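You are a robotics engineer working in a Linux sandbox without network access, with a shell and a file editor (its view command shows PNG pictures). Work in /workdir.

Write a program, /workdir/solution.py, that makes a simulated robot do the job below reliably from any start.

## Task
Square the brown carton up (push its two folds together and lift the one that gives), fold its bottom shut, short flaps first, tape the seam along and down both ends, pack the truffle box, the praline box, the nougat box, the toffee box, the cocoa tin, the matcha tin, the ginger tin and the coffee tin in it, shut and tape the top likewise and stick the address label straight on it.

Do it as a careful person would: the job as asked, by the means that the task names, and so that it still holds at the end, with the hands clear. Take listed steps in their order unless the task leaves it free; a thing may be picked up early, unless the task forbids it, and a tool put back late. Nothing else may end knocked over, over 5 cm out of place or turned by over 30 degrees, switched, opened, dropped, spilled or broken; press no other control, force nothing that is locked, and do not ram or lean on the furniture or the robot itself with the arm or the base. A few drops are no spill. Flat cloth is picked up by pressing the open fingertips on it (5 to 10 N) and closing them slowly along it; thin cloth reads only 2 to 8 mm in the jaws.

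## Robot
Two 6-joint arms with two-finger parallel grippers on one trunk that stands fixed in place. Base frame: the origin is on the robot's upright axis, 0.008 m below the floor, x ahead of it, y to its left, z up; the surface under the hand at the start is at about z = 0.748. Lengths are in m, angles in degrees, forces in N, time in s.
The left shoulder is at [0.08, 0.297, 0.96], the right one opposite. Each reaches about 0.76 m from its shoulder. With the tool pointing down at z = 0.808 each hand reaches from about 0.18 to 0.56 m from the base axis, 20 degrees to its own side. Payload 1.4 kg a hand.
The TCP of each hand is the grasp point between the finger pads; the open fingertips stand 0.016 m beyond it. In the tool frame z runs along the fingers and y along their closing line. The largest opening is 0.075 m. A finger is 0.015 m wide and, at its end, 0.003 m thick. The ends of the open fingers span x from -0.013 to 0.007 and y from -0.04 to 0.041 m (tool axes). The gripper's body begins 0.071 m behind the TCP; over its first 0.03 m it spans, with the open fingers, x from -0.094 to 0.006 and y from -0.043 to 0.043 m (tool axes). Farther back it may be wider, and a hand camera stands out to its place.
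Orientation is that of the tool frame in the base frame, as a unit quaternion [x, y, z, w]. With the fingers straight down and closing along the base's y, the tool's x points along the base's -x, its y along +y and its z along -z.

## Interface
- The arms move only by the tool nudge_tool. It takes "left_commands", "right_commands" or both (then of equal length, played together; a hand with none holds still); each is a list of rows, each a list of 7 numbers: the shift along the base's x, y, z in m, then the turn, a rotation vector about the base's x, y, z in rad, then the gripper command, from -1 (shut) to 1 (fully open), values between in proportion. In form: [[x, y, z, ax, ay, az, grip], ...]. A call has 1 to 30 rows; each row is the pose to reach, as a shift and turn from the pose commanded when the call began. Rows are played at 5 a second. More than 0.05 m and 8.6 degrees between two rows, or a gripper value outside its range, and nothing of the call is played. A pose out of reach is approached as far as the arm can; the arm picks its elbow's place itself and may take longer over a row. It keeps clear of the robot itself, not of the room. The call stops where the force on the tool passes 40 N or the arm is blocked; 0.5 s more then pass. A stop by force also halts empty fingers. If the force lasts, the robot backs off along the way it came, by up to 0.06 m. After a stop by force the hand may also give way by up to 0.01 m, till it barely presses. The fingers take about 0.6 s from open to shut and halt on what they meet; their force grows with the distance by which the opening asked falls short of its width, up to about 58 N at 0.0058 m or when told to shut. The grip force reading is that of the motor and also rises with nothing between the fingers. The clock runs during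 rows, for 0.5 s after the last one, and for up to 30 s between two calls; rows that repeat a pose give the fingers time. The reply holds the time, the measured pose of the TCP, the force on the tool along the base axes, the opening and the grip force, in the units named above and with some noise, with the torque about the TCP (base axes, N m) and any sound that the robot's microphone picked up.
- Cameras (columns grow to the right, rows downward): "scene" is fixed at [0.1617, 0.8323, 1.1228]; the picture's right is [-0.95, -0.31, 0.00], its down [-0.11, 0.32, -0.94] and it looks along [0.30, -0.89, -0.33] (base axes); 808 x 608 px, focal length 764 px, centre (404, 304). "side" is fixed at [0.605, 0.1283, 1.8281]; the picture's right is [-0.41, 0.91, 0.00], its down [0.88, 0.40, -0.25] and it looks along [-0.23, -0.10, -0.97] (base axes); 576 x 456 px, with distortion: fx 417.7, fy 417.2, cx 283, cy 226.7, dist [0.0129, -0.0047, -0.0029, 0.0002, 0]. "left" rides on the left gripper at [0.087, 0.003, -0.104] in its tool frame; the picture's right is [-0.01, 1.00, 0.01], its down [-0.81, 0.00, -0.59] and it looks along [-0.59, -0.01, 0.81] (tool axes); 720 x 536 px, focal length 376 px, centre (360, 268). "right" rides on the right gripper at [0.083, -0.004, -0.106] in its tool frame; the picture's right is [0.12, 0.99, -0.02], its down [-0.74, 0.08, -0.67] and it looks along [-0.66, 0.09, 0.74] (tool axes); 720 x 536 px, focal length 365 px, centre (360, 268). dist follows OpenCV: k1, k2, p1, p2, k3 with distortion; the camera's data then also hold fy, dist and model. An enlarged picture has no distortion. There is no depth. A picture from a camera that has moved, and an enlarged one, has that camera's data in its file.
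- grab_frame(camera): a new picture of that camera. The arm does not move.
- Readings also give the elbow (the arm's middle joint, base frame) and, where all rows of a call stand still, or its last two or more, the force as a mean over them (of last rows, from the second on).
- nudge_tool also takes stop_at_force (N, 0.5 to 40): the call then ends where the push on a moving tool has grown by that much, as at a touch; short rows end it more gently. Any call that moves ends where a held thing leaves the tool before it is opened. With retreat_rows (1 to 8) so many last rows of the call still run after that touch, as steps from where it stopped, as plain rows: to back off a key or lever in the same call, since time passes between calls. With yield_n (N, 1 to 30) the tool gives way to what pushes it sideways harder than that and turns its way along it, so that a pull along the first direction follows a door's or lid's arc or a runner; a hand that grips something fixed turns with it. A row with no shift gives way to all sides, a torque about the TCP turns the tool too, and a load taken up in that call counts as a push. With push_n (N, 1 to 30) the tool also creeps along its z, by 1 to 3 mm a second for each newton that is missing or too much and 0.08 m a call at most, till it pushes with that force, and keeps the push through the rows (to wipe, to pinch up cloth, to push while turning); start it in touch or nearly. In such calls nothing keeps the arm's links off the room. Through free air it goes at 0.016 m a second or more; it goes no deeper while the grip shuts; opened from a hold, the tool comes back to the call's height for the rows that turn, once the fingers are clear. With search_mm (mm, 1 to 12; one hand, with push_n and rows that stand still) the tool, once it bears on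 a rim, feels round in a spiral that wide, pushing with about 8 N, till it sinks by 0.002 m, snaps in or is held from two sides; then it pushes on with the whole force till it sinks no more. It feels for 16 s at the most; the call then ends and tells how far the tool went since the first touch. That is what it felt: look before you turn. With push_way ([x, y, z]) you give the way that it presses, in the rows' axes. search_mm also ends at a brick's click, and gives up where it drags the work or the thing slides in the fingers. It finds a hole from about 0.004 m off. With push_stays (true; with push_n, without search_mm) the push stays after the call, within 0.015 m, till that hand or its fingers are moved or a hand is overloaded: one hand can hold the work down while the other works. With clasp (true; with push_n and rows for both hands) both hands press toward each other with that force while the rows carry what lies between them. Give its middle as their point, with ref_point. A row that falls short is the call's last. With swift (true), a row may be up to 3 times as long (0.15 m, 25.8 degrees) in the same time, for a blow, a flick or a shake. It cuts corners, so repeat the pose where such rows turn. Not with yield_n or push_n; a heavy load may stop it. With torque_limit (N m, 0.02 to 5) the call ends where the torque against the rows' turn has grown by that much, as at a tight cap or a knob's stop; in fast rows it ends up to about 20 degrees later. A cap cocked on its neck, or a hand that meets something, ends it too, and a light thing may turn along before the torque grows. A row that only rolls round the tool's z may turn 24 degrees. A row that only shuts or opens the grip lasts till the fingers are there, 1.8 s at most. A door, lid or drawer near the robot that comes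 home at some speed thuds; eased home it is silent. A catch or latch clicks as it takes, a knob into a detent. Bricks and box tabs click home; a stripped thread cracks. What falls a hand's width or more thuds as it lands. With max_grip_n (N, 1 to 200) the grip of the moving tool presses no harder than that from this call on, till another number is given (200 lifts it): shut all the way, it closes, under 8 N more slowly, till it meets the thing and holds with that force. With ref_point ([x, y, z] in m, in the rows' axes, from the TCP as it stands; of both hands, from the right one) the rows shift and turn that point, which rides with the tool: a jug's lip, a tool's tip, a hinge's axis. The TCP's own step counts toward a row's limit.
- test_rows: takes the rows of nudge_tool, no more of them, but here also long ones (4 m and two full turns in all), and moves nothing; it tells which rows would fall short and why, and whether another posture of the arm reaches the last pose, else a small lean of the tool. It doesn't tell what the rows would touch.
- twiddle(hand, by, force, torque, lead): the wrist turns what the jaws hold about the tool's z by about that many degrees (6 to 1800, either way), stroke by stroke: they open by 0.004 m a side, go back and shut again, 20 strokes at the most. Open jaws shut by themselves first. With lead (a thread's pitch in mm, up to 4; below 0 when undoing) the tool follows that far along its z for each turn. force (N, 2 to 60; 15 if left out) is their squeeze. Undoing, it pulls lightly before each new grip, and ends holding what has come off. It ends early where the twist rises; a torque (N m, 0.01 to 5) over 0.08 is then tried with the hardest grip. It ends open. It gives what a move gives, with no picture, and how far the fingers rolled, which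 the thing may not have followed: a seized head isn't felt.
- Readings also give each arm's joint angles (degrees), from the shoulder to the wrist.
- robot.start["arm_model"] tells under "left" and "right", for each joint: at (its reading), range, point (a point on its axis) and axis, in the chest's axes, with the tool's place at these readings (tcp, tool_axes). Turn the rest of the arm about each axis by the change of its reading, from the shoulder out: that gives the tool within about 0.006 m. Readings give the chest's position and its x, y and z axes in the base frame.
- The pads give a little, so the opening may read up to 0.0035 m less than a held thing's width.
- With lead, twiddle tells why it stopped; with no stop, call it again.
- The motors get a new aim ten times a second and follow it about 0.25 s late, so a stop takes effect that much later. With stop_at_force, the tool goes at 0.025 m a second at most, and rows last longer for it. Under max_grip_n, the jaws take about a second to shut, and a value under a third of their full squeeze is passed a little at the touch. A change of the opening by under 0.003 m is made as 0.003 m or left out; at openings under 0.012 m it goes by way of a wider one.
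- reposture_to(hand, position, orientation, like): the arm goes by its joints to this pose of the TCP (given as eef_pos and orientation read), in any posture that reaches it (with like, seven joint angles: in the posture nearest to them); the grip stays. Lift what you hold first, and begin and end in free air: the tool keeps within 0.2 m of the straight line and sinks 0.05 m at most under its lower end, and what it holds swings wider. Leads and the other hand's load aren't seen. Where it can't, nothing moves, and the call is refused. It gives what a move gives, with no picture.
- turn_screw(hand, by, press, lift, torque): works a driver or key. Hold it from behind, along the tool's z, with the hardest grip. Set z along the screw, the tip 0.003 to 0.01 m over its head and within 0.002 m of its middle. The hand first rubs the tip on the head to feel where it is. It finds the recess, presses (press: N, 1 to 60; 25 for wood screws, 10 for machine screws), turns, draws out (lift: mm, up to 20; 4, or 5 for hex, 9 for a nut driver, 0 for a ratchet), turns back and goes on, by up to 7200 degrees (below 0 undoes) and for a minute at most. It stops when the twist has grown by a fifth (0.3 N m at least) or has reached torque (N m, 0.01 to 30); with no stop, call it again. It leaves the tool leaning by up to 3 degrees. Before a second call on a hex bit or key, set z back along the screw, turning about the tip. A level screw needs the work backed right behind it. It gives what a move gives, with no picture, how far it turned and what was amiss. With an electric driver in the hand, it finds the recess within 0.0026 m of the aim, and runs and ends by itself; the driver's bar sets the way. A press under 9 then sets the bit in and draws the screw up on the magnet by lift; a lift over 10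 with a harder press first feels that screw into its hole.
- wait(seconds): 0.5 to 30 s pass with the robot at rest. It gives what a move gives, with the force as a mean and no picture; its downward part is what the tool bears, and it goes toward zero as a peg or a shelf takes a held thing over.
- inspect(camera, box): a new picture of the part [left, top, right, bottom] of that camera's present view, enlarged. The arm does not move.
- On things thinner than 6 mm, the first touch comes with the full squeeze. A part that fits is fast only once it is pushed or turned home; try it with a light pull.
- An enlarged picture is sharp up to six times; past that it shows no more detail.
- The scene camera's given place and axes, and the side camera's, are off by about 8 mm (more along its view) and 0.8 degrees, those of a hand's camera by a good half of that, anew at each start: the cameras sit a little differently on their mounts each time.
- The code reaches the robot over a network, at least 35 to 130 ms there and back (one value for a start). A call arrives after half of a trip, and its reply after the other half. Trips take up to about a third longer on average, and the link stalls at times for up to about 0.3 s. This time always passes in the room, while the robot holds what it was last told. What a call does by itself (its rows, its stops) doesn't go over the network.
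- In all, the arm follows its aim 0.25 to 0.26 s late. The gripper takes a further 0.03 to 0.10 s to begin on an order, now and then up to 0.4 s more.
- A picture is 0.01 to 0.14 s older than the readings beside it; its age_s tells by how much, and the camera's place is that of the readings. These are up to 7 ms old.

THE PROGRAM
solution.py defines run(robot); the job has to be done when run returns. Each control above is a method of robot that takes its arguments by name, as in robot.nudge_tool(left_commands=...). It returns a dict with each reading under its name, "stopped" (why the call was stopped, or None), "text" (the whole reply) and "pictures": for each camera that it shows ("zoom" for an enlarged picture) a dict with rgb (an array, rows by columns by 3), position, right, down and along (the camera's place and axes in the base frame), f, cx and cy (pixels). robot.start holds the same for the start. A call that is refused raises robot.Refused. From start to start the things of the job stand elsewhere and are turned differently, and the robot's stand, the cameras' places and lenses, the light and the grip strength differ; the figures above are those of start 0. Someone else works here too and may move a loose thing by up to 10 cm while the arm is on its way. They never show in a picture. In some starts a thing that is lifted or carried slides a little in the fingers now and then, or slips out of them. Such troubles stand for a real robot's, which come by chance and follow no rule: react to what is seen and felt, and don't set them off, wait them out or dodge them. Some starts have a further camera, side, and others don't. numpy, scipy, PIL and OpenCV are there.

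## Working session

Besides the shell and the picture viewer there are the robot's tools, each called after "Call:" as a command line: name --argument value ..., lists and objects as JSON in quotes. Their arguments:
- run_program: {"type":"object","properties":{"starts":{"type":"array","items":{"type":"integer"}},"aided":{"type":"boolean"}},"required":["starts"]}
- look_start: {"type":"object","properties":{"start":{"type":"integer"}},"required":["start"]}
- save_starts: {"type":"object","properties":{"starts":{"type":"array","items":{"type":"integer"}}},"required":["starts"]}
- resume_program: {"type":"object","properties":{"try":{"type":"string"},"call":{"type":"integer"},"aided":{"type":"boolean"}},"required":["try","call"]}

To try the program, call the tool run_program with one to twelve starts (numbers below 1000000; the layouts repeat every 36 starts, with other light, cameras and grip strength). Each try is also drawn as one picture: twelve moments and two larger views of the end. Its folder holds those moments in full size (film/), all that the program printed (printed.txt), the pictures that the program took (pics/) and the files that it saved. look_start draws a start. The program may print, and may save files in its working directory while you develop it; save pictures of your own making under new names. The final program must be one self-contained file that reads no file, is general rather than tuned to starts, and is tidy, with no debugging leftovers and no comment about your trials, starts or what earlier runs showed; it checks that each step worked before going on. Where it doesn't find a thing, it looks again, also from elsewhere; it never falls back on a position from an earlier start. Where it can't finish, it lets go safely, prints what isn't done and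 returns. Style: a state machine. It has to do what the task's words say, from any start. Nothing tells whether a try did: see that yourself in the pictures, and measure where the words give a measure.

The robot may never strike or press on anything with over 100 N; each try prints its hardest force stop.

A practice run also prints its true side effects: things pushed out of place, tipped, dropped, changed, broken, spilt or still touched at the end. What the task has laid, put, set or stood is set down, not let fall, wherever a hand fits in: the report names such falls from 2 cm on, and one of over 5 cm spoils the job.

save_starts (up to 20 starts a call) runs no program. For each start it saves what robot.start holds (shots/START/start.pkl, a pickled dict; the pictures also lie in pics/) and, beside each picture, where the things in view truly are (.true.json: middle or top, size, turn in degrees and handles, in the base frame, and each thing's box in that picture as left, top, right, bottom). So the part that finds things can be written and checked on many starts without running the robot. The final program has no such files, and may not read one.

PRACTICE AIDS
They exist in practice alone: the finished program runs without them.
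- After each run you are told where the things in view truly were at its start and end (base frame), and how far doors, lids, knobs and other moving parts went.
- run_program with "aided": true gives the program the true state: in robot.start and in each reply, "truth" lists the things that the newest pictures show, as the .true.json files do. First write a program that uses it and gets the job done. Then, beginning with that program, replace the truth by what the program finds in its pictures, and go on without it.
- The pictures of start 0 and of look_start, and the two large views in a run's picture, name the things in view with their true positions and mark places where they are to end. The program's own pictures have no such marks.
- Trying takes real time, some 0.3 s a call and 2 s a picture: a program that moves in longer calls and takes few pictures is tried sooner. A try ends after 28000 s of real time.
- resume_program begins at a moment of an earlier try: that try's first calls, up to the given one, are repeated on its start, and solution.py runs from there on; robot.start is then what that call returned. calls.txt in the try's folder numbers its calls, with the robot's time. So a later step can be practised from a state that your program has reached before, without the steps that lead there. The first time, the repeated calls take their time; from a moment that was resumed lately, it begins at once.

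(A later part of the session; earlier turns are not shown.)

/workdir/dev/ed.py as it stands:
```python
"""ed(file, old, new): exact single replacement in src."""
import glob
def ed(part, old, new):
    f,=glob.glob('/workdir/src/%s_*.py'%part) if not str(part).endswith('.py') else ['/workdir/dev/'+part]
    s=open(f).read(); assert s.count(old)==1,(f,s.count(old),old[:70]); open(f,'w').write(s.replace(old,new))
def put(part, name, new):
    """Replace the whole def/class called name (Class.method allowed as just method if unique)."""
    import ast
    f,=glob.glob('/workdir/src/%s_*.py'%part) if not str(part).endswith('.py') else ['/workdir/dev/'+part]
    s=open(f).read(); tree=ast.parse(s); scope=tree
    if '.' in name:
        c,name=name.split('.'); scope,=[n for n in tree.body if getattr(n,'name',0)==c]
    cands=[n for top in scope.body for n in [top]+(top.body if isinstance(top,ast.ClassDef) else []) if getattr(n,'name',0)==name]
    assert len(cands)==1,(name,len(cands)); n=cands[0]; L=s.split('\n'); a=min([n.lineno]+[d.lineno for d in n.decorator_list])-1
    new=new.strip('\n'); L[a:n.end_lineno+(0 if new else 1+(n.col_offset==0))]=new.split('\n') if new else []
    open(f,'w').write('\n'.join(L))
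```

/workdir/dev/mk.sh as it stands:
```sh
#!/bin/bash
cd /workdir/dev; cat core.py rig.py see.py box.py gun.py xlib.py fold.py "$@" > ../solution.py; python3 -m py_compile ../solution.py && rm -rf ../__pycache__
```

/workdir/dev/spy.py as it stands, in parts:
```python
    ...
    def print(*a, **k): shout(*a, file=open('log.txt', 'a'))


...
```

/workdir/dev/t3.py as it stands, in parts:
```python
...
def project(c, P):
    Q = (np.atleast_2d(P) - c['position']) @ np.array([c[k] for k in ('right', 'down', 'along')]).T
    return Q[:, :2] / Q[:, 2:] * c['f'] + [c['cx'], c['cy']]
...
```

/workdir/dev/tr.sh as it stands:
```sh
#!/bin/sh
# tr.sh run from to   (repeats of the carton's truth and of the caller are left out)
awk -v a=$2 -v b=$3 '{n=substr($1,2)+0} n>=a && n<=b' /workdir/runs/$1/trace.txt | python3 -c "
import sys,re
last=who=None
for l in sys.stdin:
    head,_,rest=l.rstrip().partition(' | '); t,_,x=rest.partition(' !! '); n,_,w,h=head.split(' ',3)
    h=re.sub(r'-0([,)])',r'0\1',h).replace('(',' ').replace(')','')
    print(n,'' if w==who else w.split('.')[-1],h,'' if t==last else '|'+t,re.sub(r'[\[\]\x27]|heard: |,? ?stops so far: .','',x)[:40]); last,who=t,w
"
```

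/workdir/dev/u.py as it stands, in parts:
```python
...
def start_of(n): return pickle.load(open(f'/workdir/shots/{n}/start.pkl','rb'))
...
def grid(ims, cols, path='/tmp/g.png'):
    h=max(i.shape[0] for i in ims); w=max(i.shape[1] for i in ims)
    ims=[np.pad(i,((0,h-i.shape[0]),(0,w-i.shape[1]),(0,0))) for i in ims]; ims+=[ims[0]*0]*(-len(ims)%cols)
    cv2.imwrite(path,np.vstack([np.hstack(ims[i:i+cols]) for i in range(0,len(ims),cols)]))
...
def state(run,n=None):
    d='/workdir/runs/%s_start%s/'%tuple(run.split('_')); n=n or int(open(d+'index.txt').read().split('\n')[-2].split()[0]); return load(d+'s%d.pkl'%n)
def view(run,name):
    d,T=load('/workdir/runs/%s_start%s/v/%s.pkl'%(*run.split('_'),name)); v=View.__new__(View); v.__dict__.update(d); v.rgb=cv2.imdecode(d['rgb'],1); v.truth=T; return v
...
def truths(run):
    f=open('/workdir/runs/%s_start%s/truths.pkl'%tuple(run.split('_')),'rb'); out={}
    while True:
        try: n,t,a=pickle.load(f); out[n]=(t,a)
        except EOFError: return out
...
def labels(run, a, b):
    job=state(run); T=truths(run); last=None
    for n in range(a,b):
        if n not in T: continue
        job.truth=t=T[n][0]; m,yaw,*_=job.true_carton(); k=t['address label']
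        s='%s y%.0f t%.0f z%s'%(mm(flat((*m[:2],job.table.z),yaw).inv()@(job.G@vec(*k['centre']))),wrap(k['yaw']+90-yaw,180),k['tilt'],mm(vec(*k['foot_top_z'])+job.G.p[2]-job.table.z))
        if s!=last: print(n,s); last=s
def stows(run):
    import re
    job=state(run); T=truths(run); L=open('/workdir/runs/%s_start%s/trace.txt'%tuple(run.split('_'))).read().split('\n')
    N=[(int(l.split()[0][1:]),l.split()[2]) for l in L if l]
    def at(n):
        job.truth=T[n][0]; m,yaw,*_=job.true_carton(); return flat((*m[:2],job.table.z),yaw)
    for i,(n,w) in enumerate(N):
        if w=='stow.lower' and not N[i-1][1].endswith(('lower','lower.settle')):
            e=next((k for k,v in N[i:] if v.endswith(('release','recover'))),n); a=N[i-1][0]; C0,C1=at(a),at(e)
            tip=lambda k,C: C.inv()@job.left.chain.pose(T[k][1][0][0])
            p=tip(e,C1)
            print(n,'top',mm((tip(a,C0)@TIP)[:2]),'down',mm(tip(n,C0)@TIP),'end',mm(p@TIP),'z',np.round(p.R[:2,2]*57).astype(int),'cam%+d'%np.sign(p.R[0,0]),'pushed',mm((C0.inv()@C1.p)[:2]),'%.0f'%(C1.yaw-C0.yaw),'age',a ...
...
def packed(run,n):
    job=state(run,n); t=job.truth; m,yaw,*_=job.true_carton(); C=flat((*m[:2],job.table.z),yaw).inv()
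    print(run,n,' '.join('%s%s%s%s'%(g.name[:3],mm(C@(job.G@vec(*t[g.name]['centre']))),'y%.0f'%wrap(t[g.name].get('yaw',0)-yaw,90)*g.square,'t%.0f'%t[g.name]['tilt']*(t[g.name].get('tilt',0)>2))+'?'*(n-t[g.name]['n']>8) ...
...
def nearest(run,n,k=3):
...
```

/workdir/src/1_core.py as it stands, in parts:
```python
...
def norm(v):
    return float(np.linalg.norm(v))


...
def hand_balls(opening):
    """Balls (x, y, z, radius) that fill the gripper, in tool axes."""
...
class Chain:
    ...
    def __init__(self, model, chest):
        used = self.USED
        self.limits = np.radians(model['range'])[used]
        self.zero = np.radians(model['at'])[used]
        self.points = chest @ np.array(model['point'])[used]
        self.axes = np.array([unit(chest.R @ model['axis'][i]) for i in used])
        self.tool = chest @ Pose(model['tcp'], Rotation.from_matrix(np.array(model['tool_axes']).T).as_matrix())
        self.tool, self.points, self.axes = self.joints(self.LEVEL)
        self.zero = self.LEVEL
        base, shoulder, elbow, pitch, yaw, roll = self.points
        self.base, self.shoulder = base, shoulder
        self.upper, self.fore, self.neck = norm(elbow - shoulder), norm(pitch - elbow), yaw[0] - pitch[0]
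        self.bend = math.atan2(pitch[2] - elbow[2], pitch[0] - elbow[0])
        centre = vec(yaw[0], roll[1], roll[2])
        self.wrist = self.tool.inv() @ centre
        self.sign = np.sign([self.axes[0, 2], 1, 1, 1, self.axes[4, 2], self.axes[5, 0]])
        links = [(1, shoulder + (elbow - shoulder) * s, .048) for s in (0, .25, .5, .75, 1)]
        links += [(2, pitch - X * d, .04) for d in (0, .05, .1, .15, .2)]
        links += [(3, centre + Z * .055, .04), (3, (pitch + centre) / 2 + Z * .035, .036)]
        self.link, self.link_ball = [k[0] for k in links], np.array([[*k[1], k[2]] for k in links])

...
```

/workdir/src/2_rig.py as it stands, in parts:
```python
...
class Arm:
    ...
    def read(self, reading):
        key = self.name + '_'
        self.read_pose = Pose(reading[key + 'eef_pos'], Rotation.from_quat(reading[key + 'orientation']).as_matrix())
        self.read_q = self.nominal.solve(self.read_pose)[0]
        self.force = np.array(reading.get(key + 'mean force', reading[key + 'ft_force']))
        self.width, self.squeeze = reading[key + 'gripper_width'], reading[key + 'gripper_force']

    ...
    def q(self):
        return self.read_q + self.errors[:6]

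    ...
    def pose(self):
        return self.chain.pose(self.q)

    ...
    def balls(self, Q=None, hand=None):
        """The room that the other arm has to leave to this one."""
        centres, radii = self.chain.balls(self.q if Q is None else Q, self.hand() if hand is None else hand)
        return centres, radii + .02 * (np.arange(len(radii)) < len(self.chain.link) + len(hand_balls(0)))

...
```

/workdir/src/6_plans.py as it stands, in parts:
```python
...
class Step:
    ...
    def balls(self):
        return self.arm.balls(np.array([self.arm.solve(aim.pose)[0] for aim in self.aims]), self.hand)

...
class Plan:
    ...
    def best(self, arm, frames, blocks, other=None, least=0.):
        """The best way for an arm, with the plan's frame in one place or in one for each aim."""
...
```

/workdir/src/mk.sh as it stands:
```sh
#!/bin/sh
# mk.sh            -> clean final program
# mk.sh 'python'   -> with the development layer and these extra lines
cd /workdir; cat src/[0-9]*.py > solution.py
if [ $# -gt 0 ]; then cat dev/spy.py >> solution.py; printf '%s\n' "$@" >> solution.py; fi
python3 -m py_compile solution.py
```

```bash
cd /workdir; grep -c "meet the other arm" runs/*/trace.txt | grep -v ":0"; grep -h "leant" runs/09[0-9]*/trace.txt runs/1*/trace.txt | awk '{print $3}' | sort | uniq -c; dev/q <<'E'
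from u import *
rows=[]
for r in sorted(glob.glob('/workdir/runs/10[0-5]_start*')):
    run=r.split('/')[-1].replace('start','')
    try: T=truths(run); job=state(run)
    except Exception: continue
    tr={int(l.split()[0][1:]):l for l in open(r+'/trace.txt')}
    ns=list(T); 
    B=[a.chain.balls(np.array([T[n][1][i][0] for n in ns]),hand_balls(.075)) for i,a in enumerate(job.arms)]
    d=np.linalg.norm(B[0][0][:,:,None]-B[1][0][:,None],axis=3)-B[0][1][:,None]-B[1][1]
    g=d.reshape(len(ns),-1).min(1); best={}
    for k in np.flatnonzero(g<.05):
        l=tr.get(ns[k],'? ? ?'); i,j=np.unravel_index(d[k].argmin(),d[k].shape); key=(ns[k]//25,'meet' in l or 'leant' in l)
        if key not in best or g[k]<best[key][0]: best[key]=(g[k],run,ns[k],l.split()[2],int(i),int(j),'meet' in l,'leant' in l)
    rows+=best.values()
for r in sorted(rows)[:60]: print('%.0f'%(r[0]*1e3),*r[1:6],'MEET'*r[6],'LEANT'*r[7])
E
```

```text
runs/076_start10/trace.txt:1
runs/076_start2/trace.txt:2
runs/083_start13/trace.txt:3
runs/083_start5/trace.txt:1
runs/090_start51/trace.txt:5
runs/101_start38/trace.txt:1
runs/105_start43/trace.txt:1
runs/105_start53/trace.txt:2
      1 bend.settle
      1 fold_long.bend
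      1 stow.release
      2 stow.shove
-3 105_53 912 dab.travel 15 12  
1 105_43 970 dab.settle 16 14  
3 105_42 928 dab.settle 17 14  
4 102_45 934 dab.settle 17 12  
5 105_48 901 dab.travel 16 14  
6 105_52 890 dab.settle 17 14  
6 105_47 956 dab.settle 19 14  
8 102_51 1042 dab.travel 17 14  
9 105_41 947 dab.settle 13 14  
10 102_37 870 dab.travel 16 14  
10 105_40 958 dab.travel 17 14  
11 105_36 992 stick_label.dab 20 14  
13 102_50 967 dab.travel 19 12  
16 105_49 1063 dab.settle 19 14  
19 105_49 134 pinch.jaws 31 30  
23 102_39 873 dab.settle 19 12  
23 102_51 122 pinch.jaws 25 36  
28 102_36 170 pinch.jaws 25 36  
28 102_39 875 stick_label.dab 23 12  
32 105_53 308 ? 14 32  
33 105_53 315 fold_long.bend 14 32 MEET 
34 105_43 317 see_carton.travel 46 24  
36 102_50 175 pinch.jaws 25 36  
36 105_41 950 label.stick_label 25 12  
37 102_50 174 pinch.settle 25 36  
37 102_45 140 pinch.jaws 13 22  
38 105_48 188 pinch.jaws 31 32  
39 105_36 168 pinch.jaws 13 22  
40 105_44 205 pinch.jaws 31 32  
40 105_49 956 fold_long.bend 46 12  
41 105_40 197 true_up.pinch 31 32  
41 105_40 200 pinch.jaws 31 32  
41 105_42 240 fold_long.bend 14 36  
42 105_46 138 pinch.jaws 31 30  
43 102_37 125 pinch.jaws 25 36  
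43 105_52 114 pinch.jaws 25 34  
44 102_37 124 pinch.settle 25 36  
44 102_39 811 roll_tape.float_roller 4 31  
45 105_42 124 pinch.jaws 25 34  
45 105_43 144 true_up.pinch 31 32  
45 105_48 853 roll_tape.float_roller 4 31  
45 105_41 183 pinch.jaws 31 32  
46 102_51 996 roll_tape.float_roller 4 31  
47 102_45 260 fold_long.bend 46 30  
47 105_43 877 fold_long.bend 46 12  
48 102_42 121 true_up.pinch 31 32  
48 102_39 148 pinch.settle 31 32  
48 105_43 311 roll_tape.float_roller 3 30 MEET 
48 102_47 110 pinch.jaws 25 36  
49 102_41 144 true_up.pinch 31 32  
49 102_39 150 pinch.jaws 31 32  
50 105_53 147 pinch.jaws 25 36  
50 102_51 312 roll_tape.float_roller 3 30  
50 102_40 186 true_up.pinch 31 32  
```

```bash
cd /workdir; ls runs/105_start53/v | grep "^31"; dev/q <<'E'
from u import *
job,B=nearest('105_53',310)
name=[k for k in os.listdir('/workdir/runs/105_start53/v') if k.startswith('31') and 's' in k][0][:-4]
v=view('105_53',name); v=v[0] if isinstance(v,tuple) else v
im=v.rgb.copy(); im2=im.copy()
for (C,r),col in zip(B,((255,0,0),(0,255,0))):
    for c,k in zip(C[0][:12],r):
        p=v.project(c[None])[0]; q=v.project((c+v.pose.R[:,0]*k)[None])[0]
        cv2.circle(im2,tuple(p[:2].astype(int)),int(norm(p[:2]-q[:2])),col,1)
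grid([im,im2],2)
E
```

```text
311l.pkl
312r.pkl
313s.pkl
31r.pkl
105_53 310 arms [(10, 9, 39), (10, 8, 41), (10, 4, 53)] [[61, 38, 51, 63, 100, -71], [8, 36, 69, 68, 45, -69]]
   left block 5 ball 10 173
   right block 7 ball 10 83
```

View /tmp/g.png

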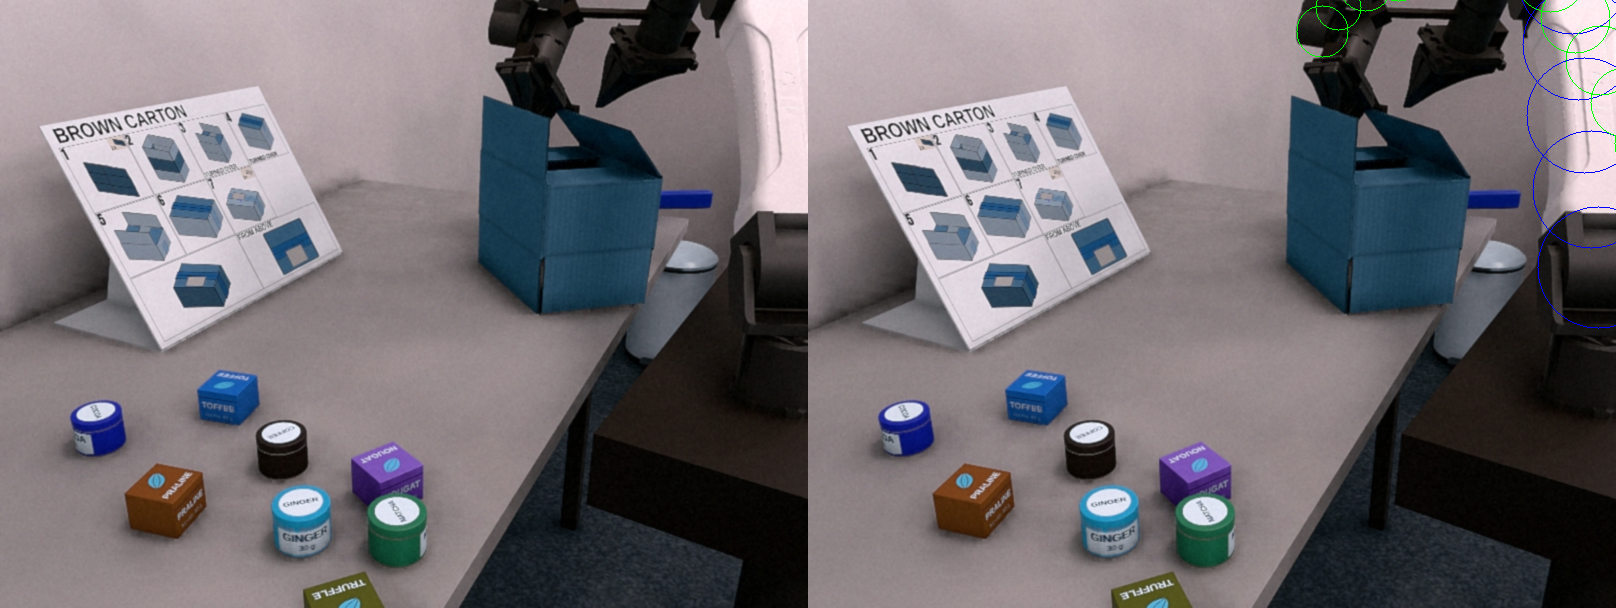

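```bash
cd /workdir; dev/q <<'E'
from u import *
ims=[]
for n in range(0,12):
    try: s=start_of(n)
    except Exception: continue
    if 'side' not in s['pictures']: continue
    arms=[Arm(k,s['arm_model'][k],s) for k in ('left','right')]
    P=s['pictures']['side']; R=np.array([P['right'],P['down'],P['along']]); im=cv2.resize(P['rgb'][...,::-1],None,fx=3,fy=3,interpolation=cv2.INTER_CUBIC); pts=[]
    for a in arms:
        C,r=a.chain.balls(a.q,hand_balls(.075))
        for c,k in zip(C[0][:12],r):
            u=R@(c-P['position']); p=(u[:2]/u[2]*P['f']+(P['cx'],P['cy']))*3; pts.append(p)
            cv2.circle(im,tuple(p.astype(int)),int(k/u[2]*P['f']*3),(0,255,0),1)
    lo=np.maximum(np.min(pts,0)-120,0).astype(int); hi=(np.max(pts,0)+120).astype(int); im=im[lo[1]:hi[1],lo[0]:hi[0]]
    print(n,P['position'],im.shape)
    f=700/max(im.shape[:2]); im=cv2.resize(im,None,fx=f,fy=f,interpolation=cv2.INTER_AREA); o=np.zeros((702,702,3),np.uint8); o[:im.shape[0],:im.shape[1]]=im; ims.append(o)
grid(ims[:4],2)
E
```

```text
0 [0.605 0.128 1.828] (876, 1097, 3)
1 [0.318 0.015 1.879] (852, 1647, 3)
2 [0.151 0.281 2.219] (777, 1558, 3)
3 [0.192 0.276 1.82 ] (949, 1518, 3)
4 [ 0.223 -0.133  1.936] (1086, 1063, 3)
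5 [0.108 0.169 2.214] (797, 1235, 3)
6 [ 0.272 -0.351  1.831] (1232, 861, 3)
7 [ 0.279 -0.398  1.849] (1206, 676, 3)
8 [ 0.565 -0.164  1.874] (919, 854, 3)
9 [ 0.109 -0.044  1.829] (1070, 1386, 3)
10 [ 0.289 -0.044  1.927] (955, 1164, 3)
11 [0.276 0.158 1.926] (741, 1589, 3)
```

View /tmp/g.png

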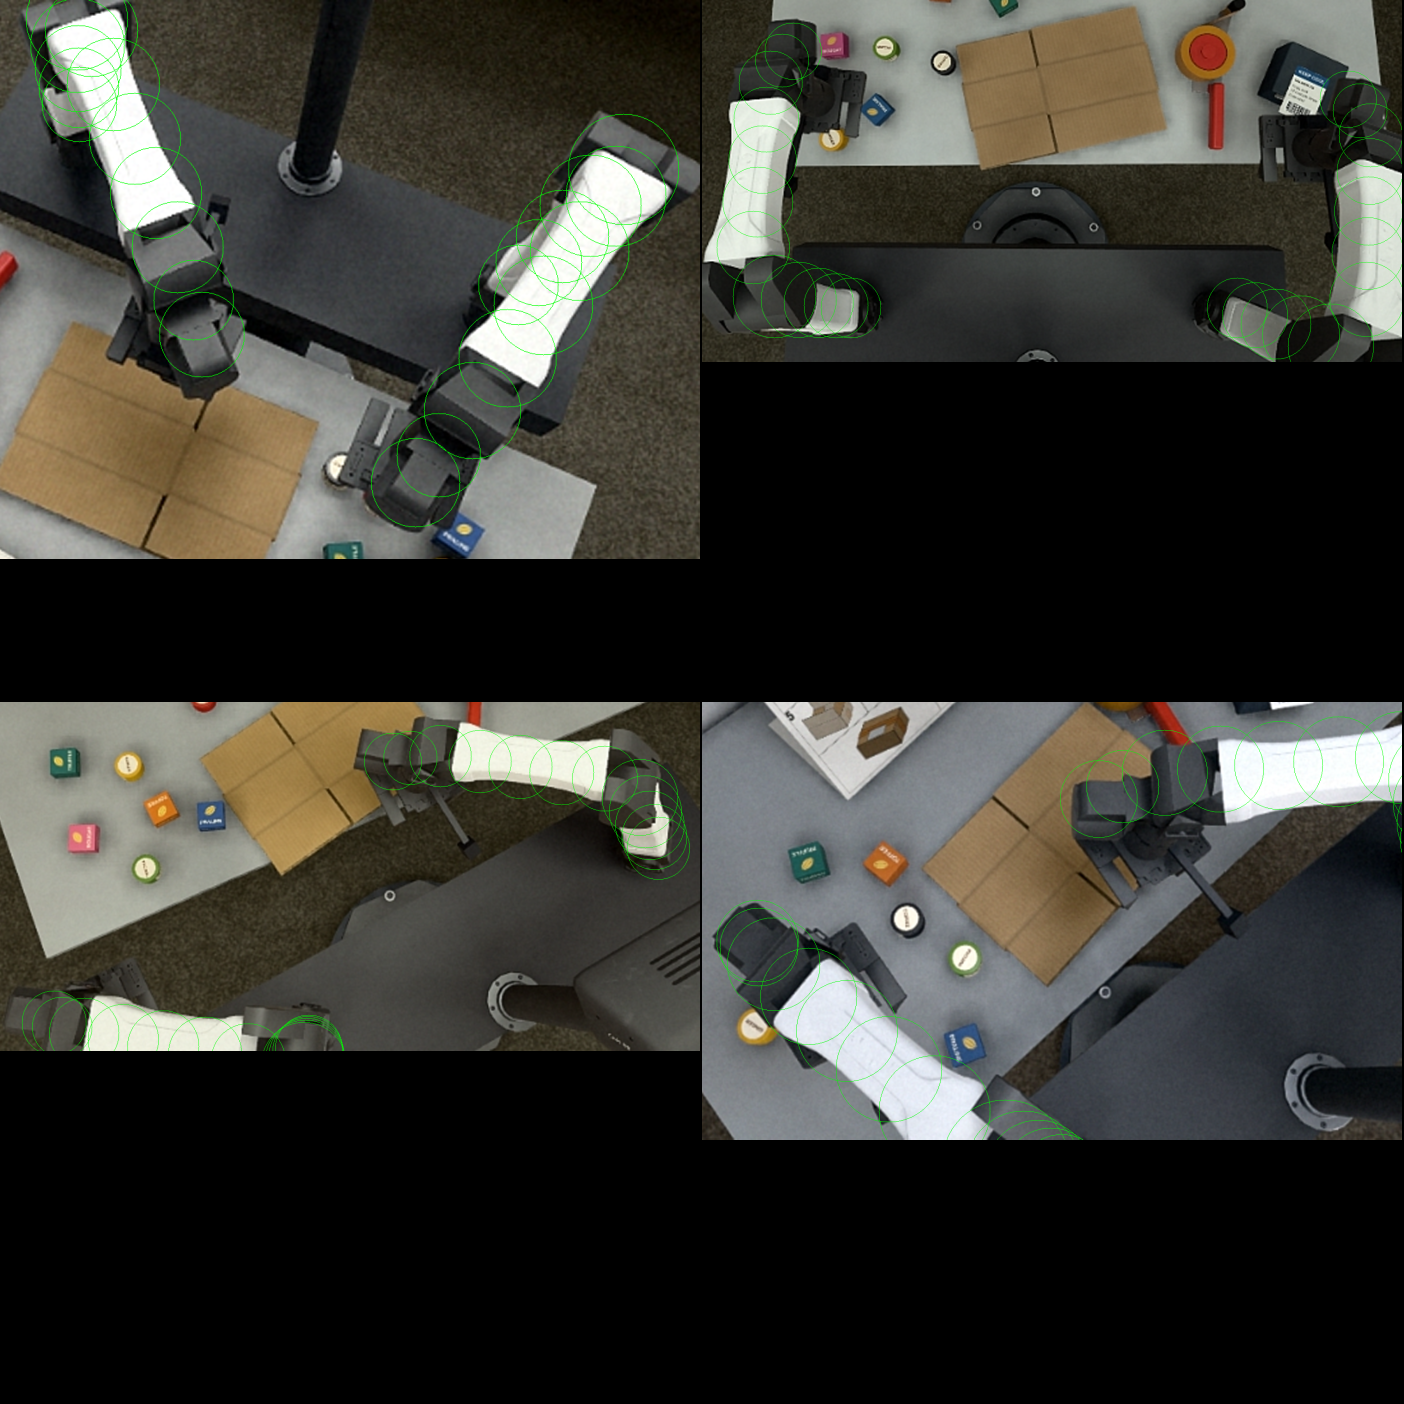

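```bash
cd /workdir; dev/q <<'E'
from ed import *
ed(1,"""        links = [(1, shoulder + (elbow - shoulder) * s, .048) for s in (0, .25, .5, .75, 1)]
        links += [(2, pitch - X * d, .04) for d in (0, .05, .1, .15, .2)]""",
"""        links = [(1, shoulder + (elbow - shoulder) * s, .048 + .01 * s ** 3) for s in (0, .25, .5, .75, 1)]
        links += [(2, pitch - X * d, .04 + .06 * d) for d in (0, .05, .1, .15, .2)]""")
ed(2,"""        return centres, radii + .02 * (np.arange(len(radii)) < len(self.chain.link) + len(hand_balls(0)))""",
"""        index = np.arange(len(radii)) - len(self.chain.link)
        return centres, radii + np.select([index < 0, index < len(hand_balls(0))], (.03, .02))""")
E
cat dev/dr.sh; src/mk.sh; (dev/dr.sh 0 1 2 3 4 5 6 7 8 9 10 11 12 13 14 15 16 17 > /tmp/dr.out 2>&1 &) ; sed -n 1,148p src/8_moving.py
```

```text
#!/bin/bash
cd /workdir/dev; a=(); b=(); i=0; for n in ${@:-1 2 4 7 9 10 11 13 14 15 16 17}; do if ((i++%2)); then a+=($n); else b+=($n); fi; done
: > /tmp/d1.txt; ([ ${#a[@]} -gt 0 ] && timeout 550 python3 dry.py ${a[@]} > /tmp/d1.txt 2>&1 &  timeout 550 python3 dry.py ${b[@]} > /tmp/d2.txt 2>&1; wait); cat /tmp/d1.txt /tmp/d2.txt | sed -E 's/ [a-z_]*:(1.0|0.[6-9])(\/[0-9]s)?//g; s/0\././g' | cut -c1-420


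# ---------------------------------------------------------------- moving things about

def gap_to(points, radii, blocks):
    return min((block.distance(points) - radii).min() for block in blocks)


def zone_of(*parts, wider=0.):
    """Balls (x, y, z, radius) for the room that cartons and steps take."""
    return np.vstack([np.column_stack([part.swept[0][0], part.swept[1] - .02]) if isinstance(part, Step)
                      else np.pad(part.points(), ((0, 0), (0, 1)), constant_values=.008 + wider) for part in parts])


def between(a, b, share, lift=0.):
    """The carton part of the way from one rest to another, with its lowest edge so high over the table."""
    yaw, roll = a.pose.yaw + wrap(b.pose.yaw - a.pose.yaw) * share, 90 * (a.lying + (int(b.lying) - a.lying) * share)
    carton = a.changed(tip_at(a.middle + (b.middle - a.middle) * share, rot(Z, yaw) @ rot(X, roll), vec(0, 0, -WALL / 2)))
    return a.changed(carton.pose + Z * (a.foot[2] + lift - carton.foot[2]))


class Mover(Cell):
    """Takes, carries and puts down the goods, the gun and the carton."""

    def __init__(self, robot):
        super().__init__(robot)
        self.gun_home, self.gun_turned, self.roller = None, False, None
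        self.places, self.reserved, self.blocked = [], NOWHERE, Counter()

    def grid(self, xs, ys, step=.02):
        points = np.array([(x, y, self.table.z) for x in np.arange(*xs, step) for y in np.arange(*ys, step)])
        return points[self.table.inside(points) > 0]

    def surroundings(self):
        """What the carton and the hands have to keep clear of; the goods can be put aside."""
        return self.fixed() + (self.gun.blocks() if self.gun_turned and not self.right.held else [])

    def room_for(self, carton):
        points = carton.points()
        return min((self.table.inside(points).min() + .035) / .04, gap_to(points, 0, self.surroundings()[1:] + ROBOT) / .025, 1)

    def in_the_way(self, zone):
        return [thing for thing in self.loose() if gap_to(zone[:, :3], zone[:, 3], thing.blocks()) < .008]

    def by_distance(self, things):
        return sorted(things, key=lambda thing: norm(thing.pose.p - self.left.chain.base))

    def make_room(self, zone):
        """Put aside whatever stands in a zone. Tells whether there was any."""
        things = self.in_the_way(zone)
        for thing in self.by_distance(things):
            if thing is self.gun:
                self.turn_gun(zone)
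            else:
                self.shift_good(thing, zone)
        return bool(things)

    def grasp(self, thing, step, opening, force):
        arm = step.arm
        self.approach(step, opening=opening)
        slip = self.confirm(thing, arm)
        above, there = (aim.within(slip) for aim in step.aims)
        self.go({arm: [above, there]}, speed=.07, hold=1)
        self.settle(arm, tolerance=.002, tries=3)
        check(norm(arm.lag()) < .007, f'the hand does not get down to the {thing.name}')
        self.jaws(arm, 0, hold=5, max_grip_n=force)
        check(thing.WIDTHS[0] < arm.width < thing.WIDTHS[1], f'the {thing.name} is not in the jaws')
        arm.held, arm.grip = thing, thing.pose.inv() @ there.pose

    def lift(self, arm):
        self.back_off({arm: Z * .04 - arm.aim.pose.R[:, 2] * .015}, .06)
        check(arm.width > arm.held.WIDTHS[0], f'the {arm.held.name} slipped from the jaws')

    def lower(self, step):
        """Bring what a hand holds down along a step, until it rests. A gun that has sagged in the jaws touches early."""
        arm = step.arm
        self.go({arm: [*step.aims[1:-1], step.aims[-1] + Z * .007]}, speed=.08, hold=1)
        if arm.lag()[2] > -.011:
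            self.settle(arm, tries=2)
        elif arm.held is not self.gun:
            self.go({arm: step.aims[-2::-1]})
            self.unknown.append(Block(step.aims[-1].pose @ arm.grip.inv(), (.03, .03, .02)))
            raise Trouble(f'something lies where the {arm.held.name} is to go')
        self.go({arm: step.aims[-1].exerting(-Z * (arm.held.WEIGHT + .8))}, speed=.03, hold=1)

    def release(self, arm, opening):
        thing, pose = arm.held, arm.pose @ arm.grip.inv()
        thing.pose, arm.held = flat((*pose.p[:2], self.table.z), pose.yaw), None
        self.go({arm: arm.aim.exerting(opening=opening)}, hold=3)

    def put_down(self, step, opening):
        self.approach(step)
        self.lower(step)
        self.release(step.arm, opening)
        self.back_off({step.arm: Z * .07})

    # the goods

    def picking(self, good, tilt, short=0., askew=False, least=0.):
        return picking_plan(good.square, tilt, short, askew).best(self.left, good.pose, self.blocks(good), None, least)

    def take_good(self, good, step):
        askew = good.square and abs(wrap(bearing(step.aims[1].pose.R[:, 1]) - good.pose.yaw, 90)) > 5
        self.grasp(good, step, Arm.FULL if askew else .064, 10)

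    def drag_good(self, good):
        arm, top = self.left, good.pose.p + Z * (2 * Good.ON_SIDE.p[2] if good.lying else Good.HEIGHT)
        step = dragging_plan().best(arm, flat(top, bearing(top - arm.chain.base)), self.blocks(good))
        check(step.merit > 0, f'the hand cannot get at the {good.name}')
        self.approach(step, opening=0)
        slip = self.confirm(good, arm) @ top - top
        slip = max((slip, slip / 2, slip * 0), key=lambda slip: min(arm.reach(step.aims[1].pose + slip), 1))
        above, on, near = (aim + slip for aim in step.aims)
        self.go({arm: [above, on]}, speed=.04, hold=2)
        self.go({arm: [near, near.exerting() + Z * .03]}, speed=.03, hold=1)
        self.relocate(good, arm, good.pose + (near.pose.p - on.pose.p) * .7)

    def shift_good(self, good, zone=NOWHERE):
        """Put a good where it is handy and out of the way, upright if that can be. One too far to grip is drawn nearer."""
        arm = self.left
        step = righting_plan().best(arm, good.pose, self.blocks(good), None, .2) if good.lying else Step()
        if step.merit > 0:
            self.take_good(good, step)
            arm.grip, good.lying = Good.ON_SIDE.inv() @ arm.grip, False
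        else:
            grip = pick_best([(1 - tilt / 100 - short * 15, (tilt, short, not good.lying)) for tilt in (0, 15, 30, 40, 46) for short in {0, .006 * (tilt < 40)}],
                             lambda grip, least: self.picking(good, *grip, max(least, .15)).merit)
            if not grip:
                return self.drag_good(good)
            self.take_good(good, self.picking(good, *grip))
        self.lift(arm)
        self.set_good_aside(zone)

    def set_good_aside(self, zone=NOWHERE):
        arm, blocks, spots = self.left, self.blocks(), self.grid((.2, .66), (-.1, .75), .015)
        off = np.abs(np.linalg.norm((spots - arm.chain.base)[:, :2], axis=1) - .35)
        free = np.min([block.distance(spots + Z * .02) for block in blocks[1:] + ROBOT], 0)
        worth = np.min([(free - .036) / .03, (self.table.inside(spots) - .035) / .02, (self.clearance(zone)(spots) - .044) / .02], 0)
        worth = np.clip(worth, 0, 1) * np.maximum(1 - (off / .14) ** 2, .25 - off)
        worth *= np.clip((self.clearance(self.reserved)(spots) - .03) / .025, .4, 1)
        plan = Plan([(arm.held.lying * abs(yaw - 180) / 30, [Aim(flat(Z * z, yaw) @ arm.grip) for z in (.05, 0)])
                     for yaw in range(0, 360, 15)], .064)
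        spot = pick_best([(w, flat(spot, bearing(spot - arm.chain.base))) for w, spot in zip(worth, spots) if w > 0],
                         lambda spot, least: plan.best(arm, spot, blocks, None, least).merit)
        check(spot, f'there is no room to put the {arm.held.name} aside')
        self.put_down(plan.best(arm, spot, blocks), min(arm.width + .018, Arm.FULL))

    def clearance(self, zone):
```

```bash
cd /workdir; dev/tr.sh 105_start47 362 376; dev/tr.sh 105_start49 436 447; dev/q <<'E'
from u import *
import inspect; print(inspect.getsource(packed), inspect.getsource(labels))
E
```

```text
#362 travel l 444,320,67 e -2,2,-1 F 3,0,0 w46 |T(453,-152,131) y-41 t90 c88 f90/90/90/90? 
#363 settle l 444,318,67 e -2,0,-1 F 0,0,0 w46  
#364 lower l 447,319,28 e 1,0,3 F 1,0,-1 w46  
#365 settle l 444,318,24 e -2,0,-1 F 0,0,1 w46  
#366  l 446,318,25 e 0,-1,0 F -1,0,0 w46  
#367 lower l 441,317,14 e -5,-1,-4 F 0,0,0 w46  
#368 release l 446,317,16 e 0,-1,-2 F 0,0,-1 w64  
#369 back_off l 446,317,86 e 0,-1,-2 F -1,0,-2 w64  
#370 travel l 688,64,70 e -1,2,5 F 1,0,0 w64  
#371 settle l 688,62,65 e -1,1,-1 F -4,2,0 w64  
#373 draw_back l 684,65,57 e -4,3,-7 F 7,-2,-1 w75 r 367,-220,283 e 0,-1,0 F -2,-1,-1 w75  
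#374  l 673,68,194 e -1,1,2 F 4,-1,0 w75  
#375  r 363,-222,327 e 0,0,0 F -4,0,-4 w75 |T(453,-152,131) y-41 t90 c88 f90/90/90/90 
#376 travel l 410,66,250 e -2,0,-2 F 6,-1,3 w75 r 366,-220,284 e 1,-1,0 F 1,1,3 w75  
#437 travel l 730,304,70 e 3,2,3 F -14,-1,1 w75 |T(472,-145,132) y-46 t90 c88 f95/91/90/90? 
#438 settle l 723,304,55 e -4,2,-11 F 4,0,-1 w75  
#439  l 728,302,69 e 1,0,2 F 0,0,0 w75  
#441 grasp l 749,287,31 e 6,-5,13 F -9,-2,2 w75  
#442 settle l 741,295,12 e -3,2,-6 F 6,0,-1 w75  
#443  l 746,292,22 e 2,-1,5 F 6,1,-1 w75  
#444  l 740,295,8 e -4,2,-9 F 4,0,0 w75  
#445 draw_back l 744,297,14 e 4,2,6 F -6,-1,1 w75 r 367,-231,263 e 0,0,0 F 1,0,1 w75  
#446  l 730,300,129 e 3,1,3 F -10,-1,0 w75  
#447  r 361,-239,330 e -2,0,-1 F 0,1,-2 w75  
def packed(run,n):
    job=state(run,n); t=job.truth; m,yaw,*_=job.true_carton(); C=flat((*m[:2],job.table.z),yaw).inv()
    print(run,n,' '.join('%s%s%s%s'%(g.name[:3],mm(C@(job.G@vec(*t[g.name]['centre']))),'y%.0f'%wrap(t[g.name].get('yaw',0)-yaw,90)*g.square,'t%.0f'%t[g.name]['tilt']*(t[g.name].get('tilt',0)>2))+'?'*(n-t[g.name]['n']>8) for g in job.goods))
 def labels(run, a, b):
    job=state(run); T=truths(run); last=None
    for n in range(a,b):
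        if n not in T: continue
        job.truth=t=T[n][0]; m,yaw,*_=job.true_carton(); k=t['address label']
        s='%s y%.0f t%.0f z%s'%(mm(flat((*m[:2],job.table.z),yaw).inv()@(job.G@vec(*k['centre']))),wrap(k['yaw']+90-yaw,180),k['tilt'],mm(vec(*k['foot_top_z'])+job.G.p[2]-job.table.z))
        if s!=last: print(n,s); last=s
```

```bash
cd /workdir; dev/q <<'E'
from u import *
import collections
S=collections.defaultdict(list)
for r in sorted(glob.glob('/workdir/runs/105_start*')):
    last={};k={}
    for l in open(r+'/trace.txt'):
        w=l.split()[2]
        for a,e in re.findall(r' ([lr])\([-\d,]+\) e\(([-\d,]+)\)',l):
            e=np.array(e.split(','),float)
            if w.endswith('.settle') and a in last and norm(last[a])>=3:
                rev=k.get(a,(0,1))
                S[min(rev[0],1),rev[1]<-.3, norm(last[a])>6].append(e@last[a]/(last[a]@last[a])); k[a]=(rev[0]+1,e@last[a]/(last[a]@last[a]))
            else: k.pop(a,None)
            last[a]=e
for k in sorted(S): print(k,len(S[k]),np.percentile(S[k],(5,25,50,75,95)).round(2))
for s in (36,40,41,42,43,47,48,49,52,53):
    run='105_%d'%s; L=open('/workdir/runs/105_start%d/log.txt'%s).read(); n=int(re.findall(r'= pack -> stand #(\d+)',L)[-1]); packed(run,n); T=truths(run); labels(run,max(T),max(T)+1)
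E
cat /tmp/dr.out
```

```text
(0, False, False) 607 [-0.7  -0.33 -0.1   0.14  0.64]
(0, False, True) 144 [-0.46 -0.14  0.    0.29  0.82]
(1, np.False_, False) 67 [-0.64 -0.18  0.27  0.56  1.  ]
(1, np.False_, True) 10 [-0.22 -0.11  0.59  0.99  1.  ]
(1, np.True_, False) 64 [-0.51  0.    0.38  0.72  1.05]
(1, np.True_, True) 18 [-0.45 -0.13  0.06  0.29  0.39]
105_36 689 tru(25,56,24)y1t7 pra(-25,-55,24)y0t7 nou(24,-56,24)y0t6 tof(-27,56,24)y2t6 coc(-25,-0,24)t7 mat(0,43,60) gin(26,3,24)t7 cof(4,-41,60)
1036 (1,39,105) y1 t0 z(104,105)
105_40 725 tru(26,56,25)y2t7 pra(-24,-56,25)y-2t6 nou(-25,54,24)y1t6 tof(27,-57,24)y-1t6 coc(3,-41,61) mat(4,38,61) gin(-24,2,25)t6 cof(27,1,25)t7
1035 (2,-46,105) y-1 t0 z(105,106)
105_41 699 tru(-22,-57,24)y1t6 pra(-26,56,24)y2t6 nou(25,56,24)y3t7 tof(28,-57,24)y1t6 coc(7,-39,60) mat(28,2,25)t8 gin(2,41,60) cof(-21,1,24)t6
1011 (8,-43,105) y-1 t0 z(105,106)
105_42 692 tru(-24,-55,24)y-1t6 pra(27,57,24)y-0t7 nou(26,-57,24)y-0t6 tof(-23,58,23)y-0t6 coc(-1,-39,60) mat(21,-2,24)t6 gin(-27,4,24)t7 cof(-1,42,60)
978 (2,-47,105) y-0 t0 z(104,105)
105_43 746 tru(-26,57,24)y-0t6 pra(25,57,25)y1t7 nou(25,-56,24)y1t6 tof(-24,-54,25)y1t7 coc(5,-38,61) mat(-24,8,25)t6 gin(26,4,25)t7 cof(-2,42,61)
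1015 (3,-48,105) y-0 t0 z(105,106)
105_47 730 tru(26,-56,24)y1t6 pra(24,57,24)y0t7 nou(-27,57,24)y1t6 tof(-24,-57,24)y1t7 coc(-3,-40,60) mat(-29,-0,25)t7 gin(-4,43,60) cof(22,3,24)t6
1002 (3,-43,105) y1 t0 z(104,105)
105_48 681 tru(26,55,24)y-0t7 pra(-26,-58,24)y-0t7 nou(24,-57,24)y-0t6 tof(-25,56,24)y-0t6 coc(3,37,60) mat(-26,1,24)t7 gin(3,-39,60) cof(23,-1,24)t6
967 (-1,-46,105) y-0 t0 z(104,105)
105_49 828 tru(27,57,25)y-0t7 pra(26,-56,24)y-0t6 nou(-24,-55,25)y-0t7 tof(-23,56,24)y1t6 coc(-24,3,25)t6 mat(3,41,61) gin(27,2,25)t7 cof(2,-39,61)
1114 (-4,35,105) y3 t0 z(105,106)
105_52 656 tru(24,57,24)y1t7 pra(-26,-56,24)y-0t7 nou(24,-56,24)y-0t6 tof(-27,56,24)y2t6 coc(24,4,25)t6 mat(-1,39,60) gin(3,-42,60) cof(-26,1,25)t7
959 (4,-44,105) y3 t0 z(104,106)
105_53 695 tru(-26,-45,24)y-0t7 pra(24,57,24)y3t7 nou(-28,57,24)y1t6 tof(23,-56,23)y-0t6 coc(-25,10,24)t6 mat(24,2,24)t6 gin(1,37,60) cof(1,-40,60)
985 (8,-48,105) y1 t0 z(104,105)
```

View /workdir/runs/105_start43/film.png

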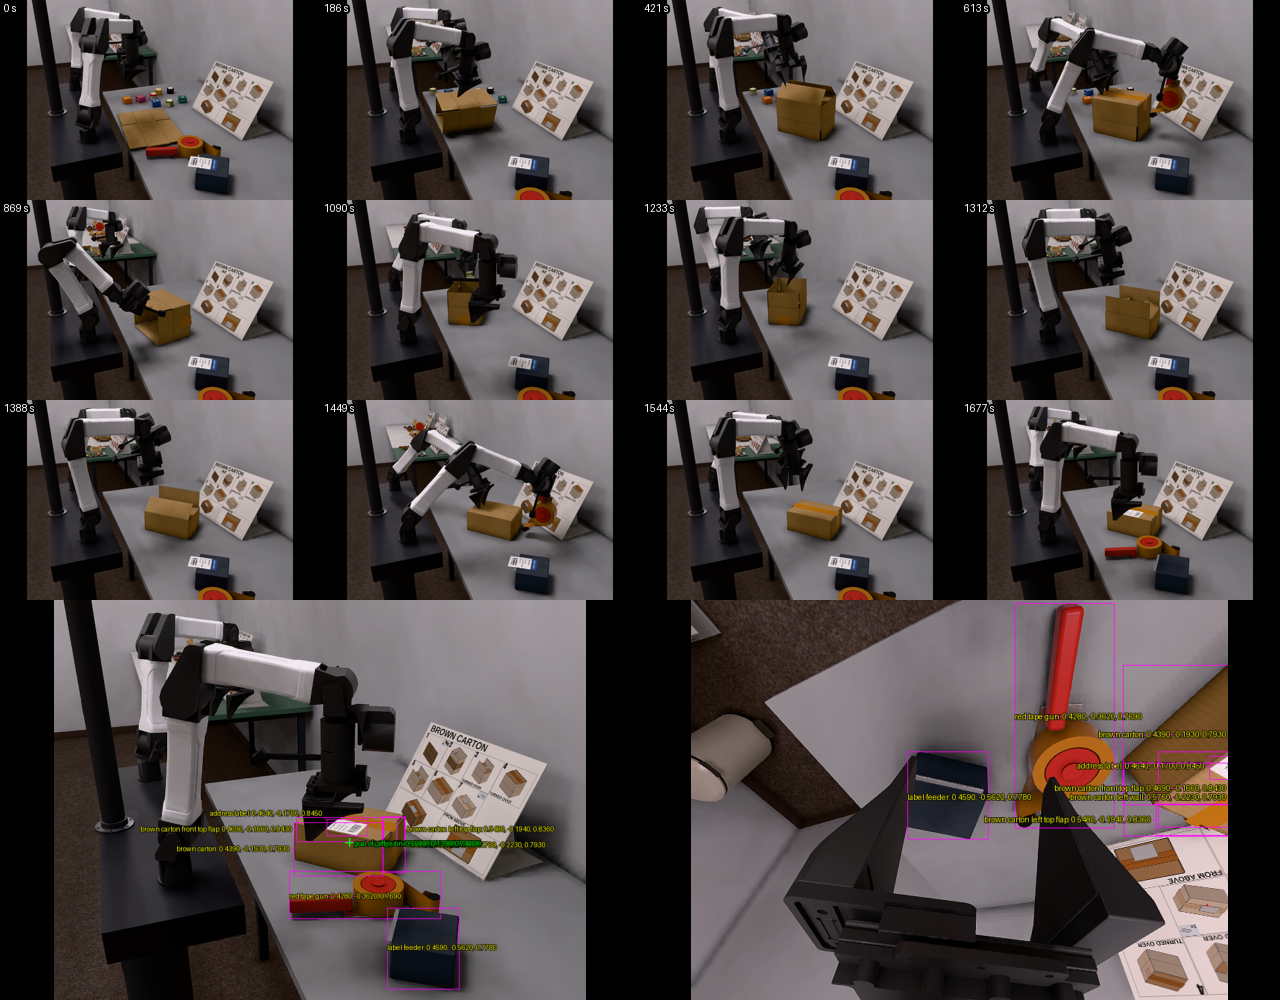

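```bash
cd /workdir; for i in $(seq 50); do [ -s /tmp/dr.out ] && break; sleep 8; done; cat /tmp/dr.out; pgrep -f dry.py; grep -n "s \*\* 3" src/1_core.py
```

```text
1 ok cpu 27 sim 1614 g GUN1(.37,-.67,28) C(.45,-.15,-46) g g g D g gather:.1 S(.43,-.16,-76) turn_over:.4/5s C(.43,.05,-120) set_up:.3 pack:.3 C(.48,-.13,-44)
3 FAIL label: the hands cannot slide the carton @['slide', 'slide'] cpu 38 sim 1444 g g GUN1(.53,-.54,36) C(.43,-.13,-46) g S(.43,-.13,-76) turn_over:.4/5s C(.36,.04,-116) pack:.3 C(.48,-.13,-44)
5 ok cpu 23 sim 1628 g g GUN1(.56,-.51,36) S(.46,.02,-80) C(.41,.01,-80) C(.43,-.13,-46) stand:.5 g g g S(.43,-.13,-76) turn_over:.4/5s C(.42,.05,-120) set_up:.3 pack:.3 C(.48,-.13,-44) S(.40,-.10,-59)
7 ok cpu 24 sim 1644 g g g GUN1(.34,-.71,20) S(.46,-.04,-94) C(.41,-.04,-94) C(.43,-.13,-46) stand:.5 g g S(.43,-.13,-76) turn_over:.4/6s C(.42,.05,-120) set_up:.3 pack:.3 C(.48,-.13,-44)
9 ok cpu 31 sim 1667 g g g N D GUN1(.32,-.70,20) C(.42,-.13,-46) S(.40,-.13,-76) turn_over:.4/7s C(.40,.02,-120) set_up:.5 g pack:.3 C(.48,-.13,-44) S(.34,.08,-74) label:.4/6s
11 ok cpu 23 sim 1628 g g GUN1(.48,-.46,44) square:.4 C(.45,-.15,-46) g g g g gather:.4 S(.43,-.16,-76) turn_over:.4/5s C(.43,.05,-120) set_up:.3 pack:.3 C(.48,-.13,-44)
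13 ok cpu 24 sim 1644 g g GUN1(.43,-.65,20) prepare:.5/7s C(.48,-.13,-43) g g g g D g gather:.0 S(.43,-.13,-76) turn_over:.4/4s C(.46,.05,-120) pack:.3 C(.48,-.13,-44)
15 ok cpu 22 sim 1647 g GUN1(.44,-.65,20) square:.4 C(.48,-.12,-43) g g g D g g D g D g gather:.0 S(.49,-.13,-76) turn_over:.4/4s C(.46,.05,-120) pack:.3 C(.48,-.13,-44)
17 ok cpu 25 sim 1717 g g g g GUN1(.42,-.53,36) square:.3 S(.55,.17,-93) C(.50,.17,-93) C(.42,-.13,-46) stand:.4 g g S(.40,-.13,-76) turn_over:.4/5s C(.42,.05,-120) set_up:.4 pack:.3 C(.48,-.13,-44) S(.52,-.10,-44) label:.4 S(.46,-.04,-44)
0 ok cpu 43 sim 1597 g g N D GUN1(.55,-.55,-92)/20s S(.43,-.01,-89) C(.38,-.01,-89) C(.43,-.13,-46) stand:.5 g S(.43,-.13,-76) turn_over:.4/6s C(.42,.05,-120) set_up:.3 pack:.3 C(.43,-.18,-53)
2 ok cpu 29 sim 1797 g g g g GUN1(.29,-.58,20) square:.3 S(.52,.05,-83) C(.47,.04,-83) C(.45,-.15,-46) stand:.4 g g g g g D g D g gather:.0 S(.43,-.16,-76) turn_over:.4/5s C(.44,.04,-96) pack:.2 C(.48,-.13,-44) S(.46,-.10,-59) S(.46,-.07,-59)
4 ok cpu 28 sim 1667 g g g g GUN1(.25,-.60,4) S(.43,.08,-69) C(.38,.06,-69) C(.43,-.13,-46) stand:.4 g S(.43,-.13,-76) turn_over:.4/6s C(.42,.05,-120) set_up:.3 pack:.3 C(.48,-.13,-44) S(.43,-.10,-44)
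6 ok cpu 21 sim 1601 g GUN1(.47,-.62,28) C(.43,-.13,-46) g g g S(.43,-.13,-76) turn_over:.4/5s C(.42,.05,-120) set_up:.3 pack:.3 C(.48,-.13,-44)
8 ok cpu 27 sim 1654 g g g GUN1(.49,-.61,28) S(.46,-.01,-88) C(.41,-.01,-88) C(.43,-.13,-46) stand:.5 S(.43,-.13,-76) turn_over:.4/5s C(.42,.05,-120) set_up:.3 pack:.3 C(.48,-.13,-44) S(.46,-.10,-44)
10 ok cpu 25 sim 1695 g g g g GUN1(.44,-.65,20) prepare:.5/5s square:.1 C(.43,-.13,-46) g g S(.43,-.13,-76) turn_over:.4/5s C(.42,.05,-120) set_up:.3 pack:.3 C(.48,-.13,-44) S(.49,-.10,-44)
12 ok cpu 24 sim 1620 g g GUN1(.47,-.62,20) S(.46,-.01,-83) C(.41,-.02,-83) C(.43,-.13,-46) stand:.5 S(.43,-.13,-76) turn_over:.4/6s C(.42,.05,-120) set_up:.3 pack:.3 C(.48,-.13,-44) S(.46,-.10,-44)
14 ok cpu 27 sim 1682 g g g g GUN1(.50,-.59,-108) g S(.46,-.04,-95) C(.41,-.04,-95) C(.43,-.13,-46) stand:.5 g S(.43,-.13,-76) turn_over:.4/6s C(.36,.04,-116) pack:.3 C(.48,-.13,-44) S(.40,-.10,-74) label:.5/4s
16 ok cpu 22 sim 1680 g g GUN1(.44,-.59,28) square:.3 C(.43,-.13,-46) g g S(.43,-.13,-76) turn_over:.4/5s C(.40,.04,-96) C(.42,.05,-120) pack:.3 C(.48,-.13,-44) S(.46,-.04,-44)
154:        links = [(1, shoulder + (elbow - shoulder) * s, .048 + .01 * s ** 3) for s in (0, .25, .5, .75, 1)]
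```

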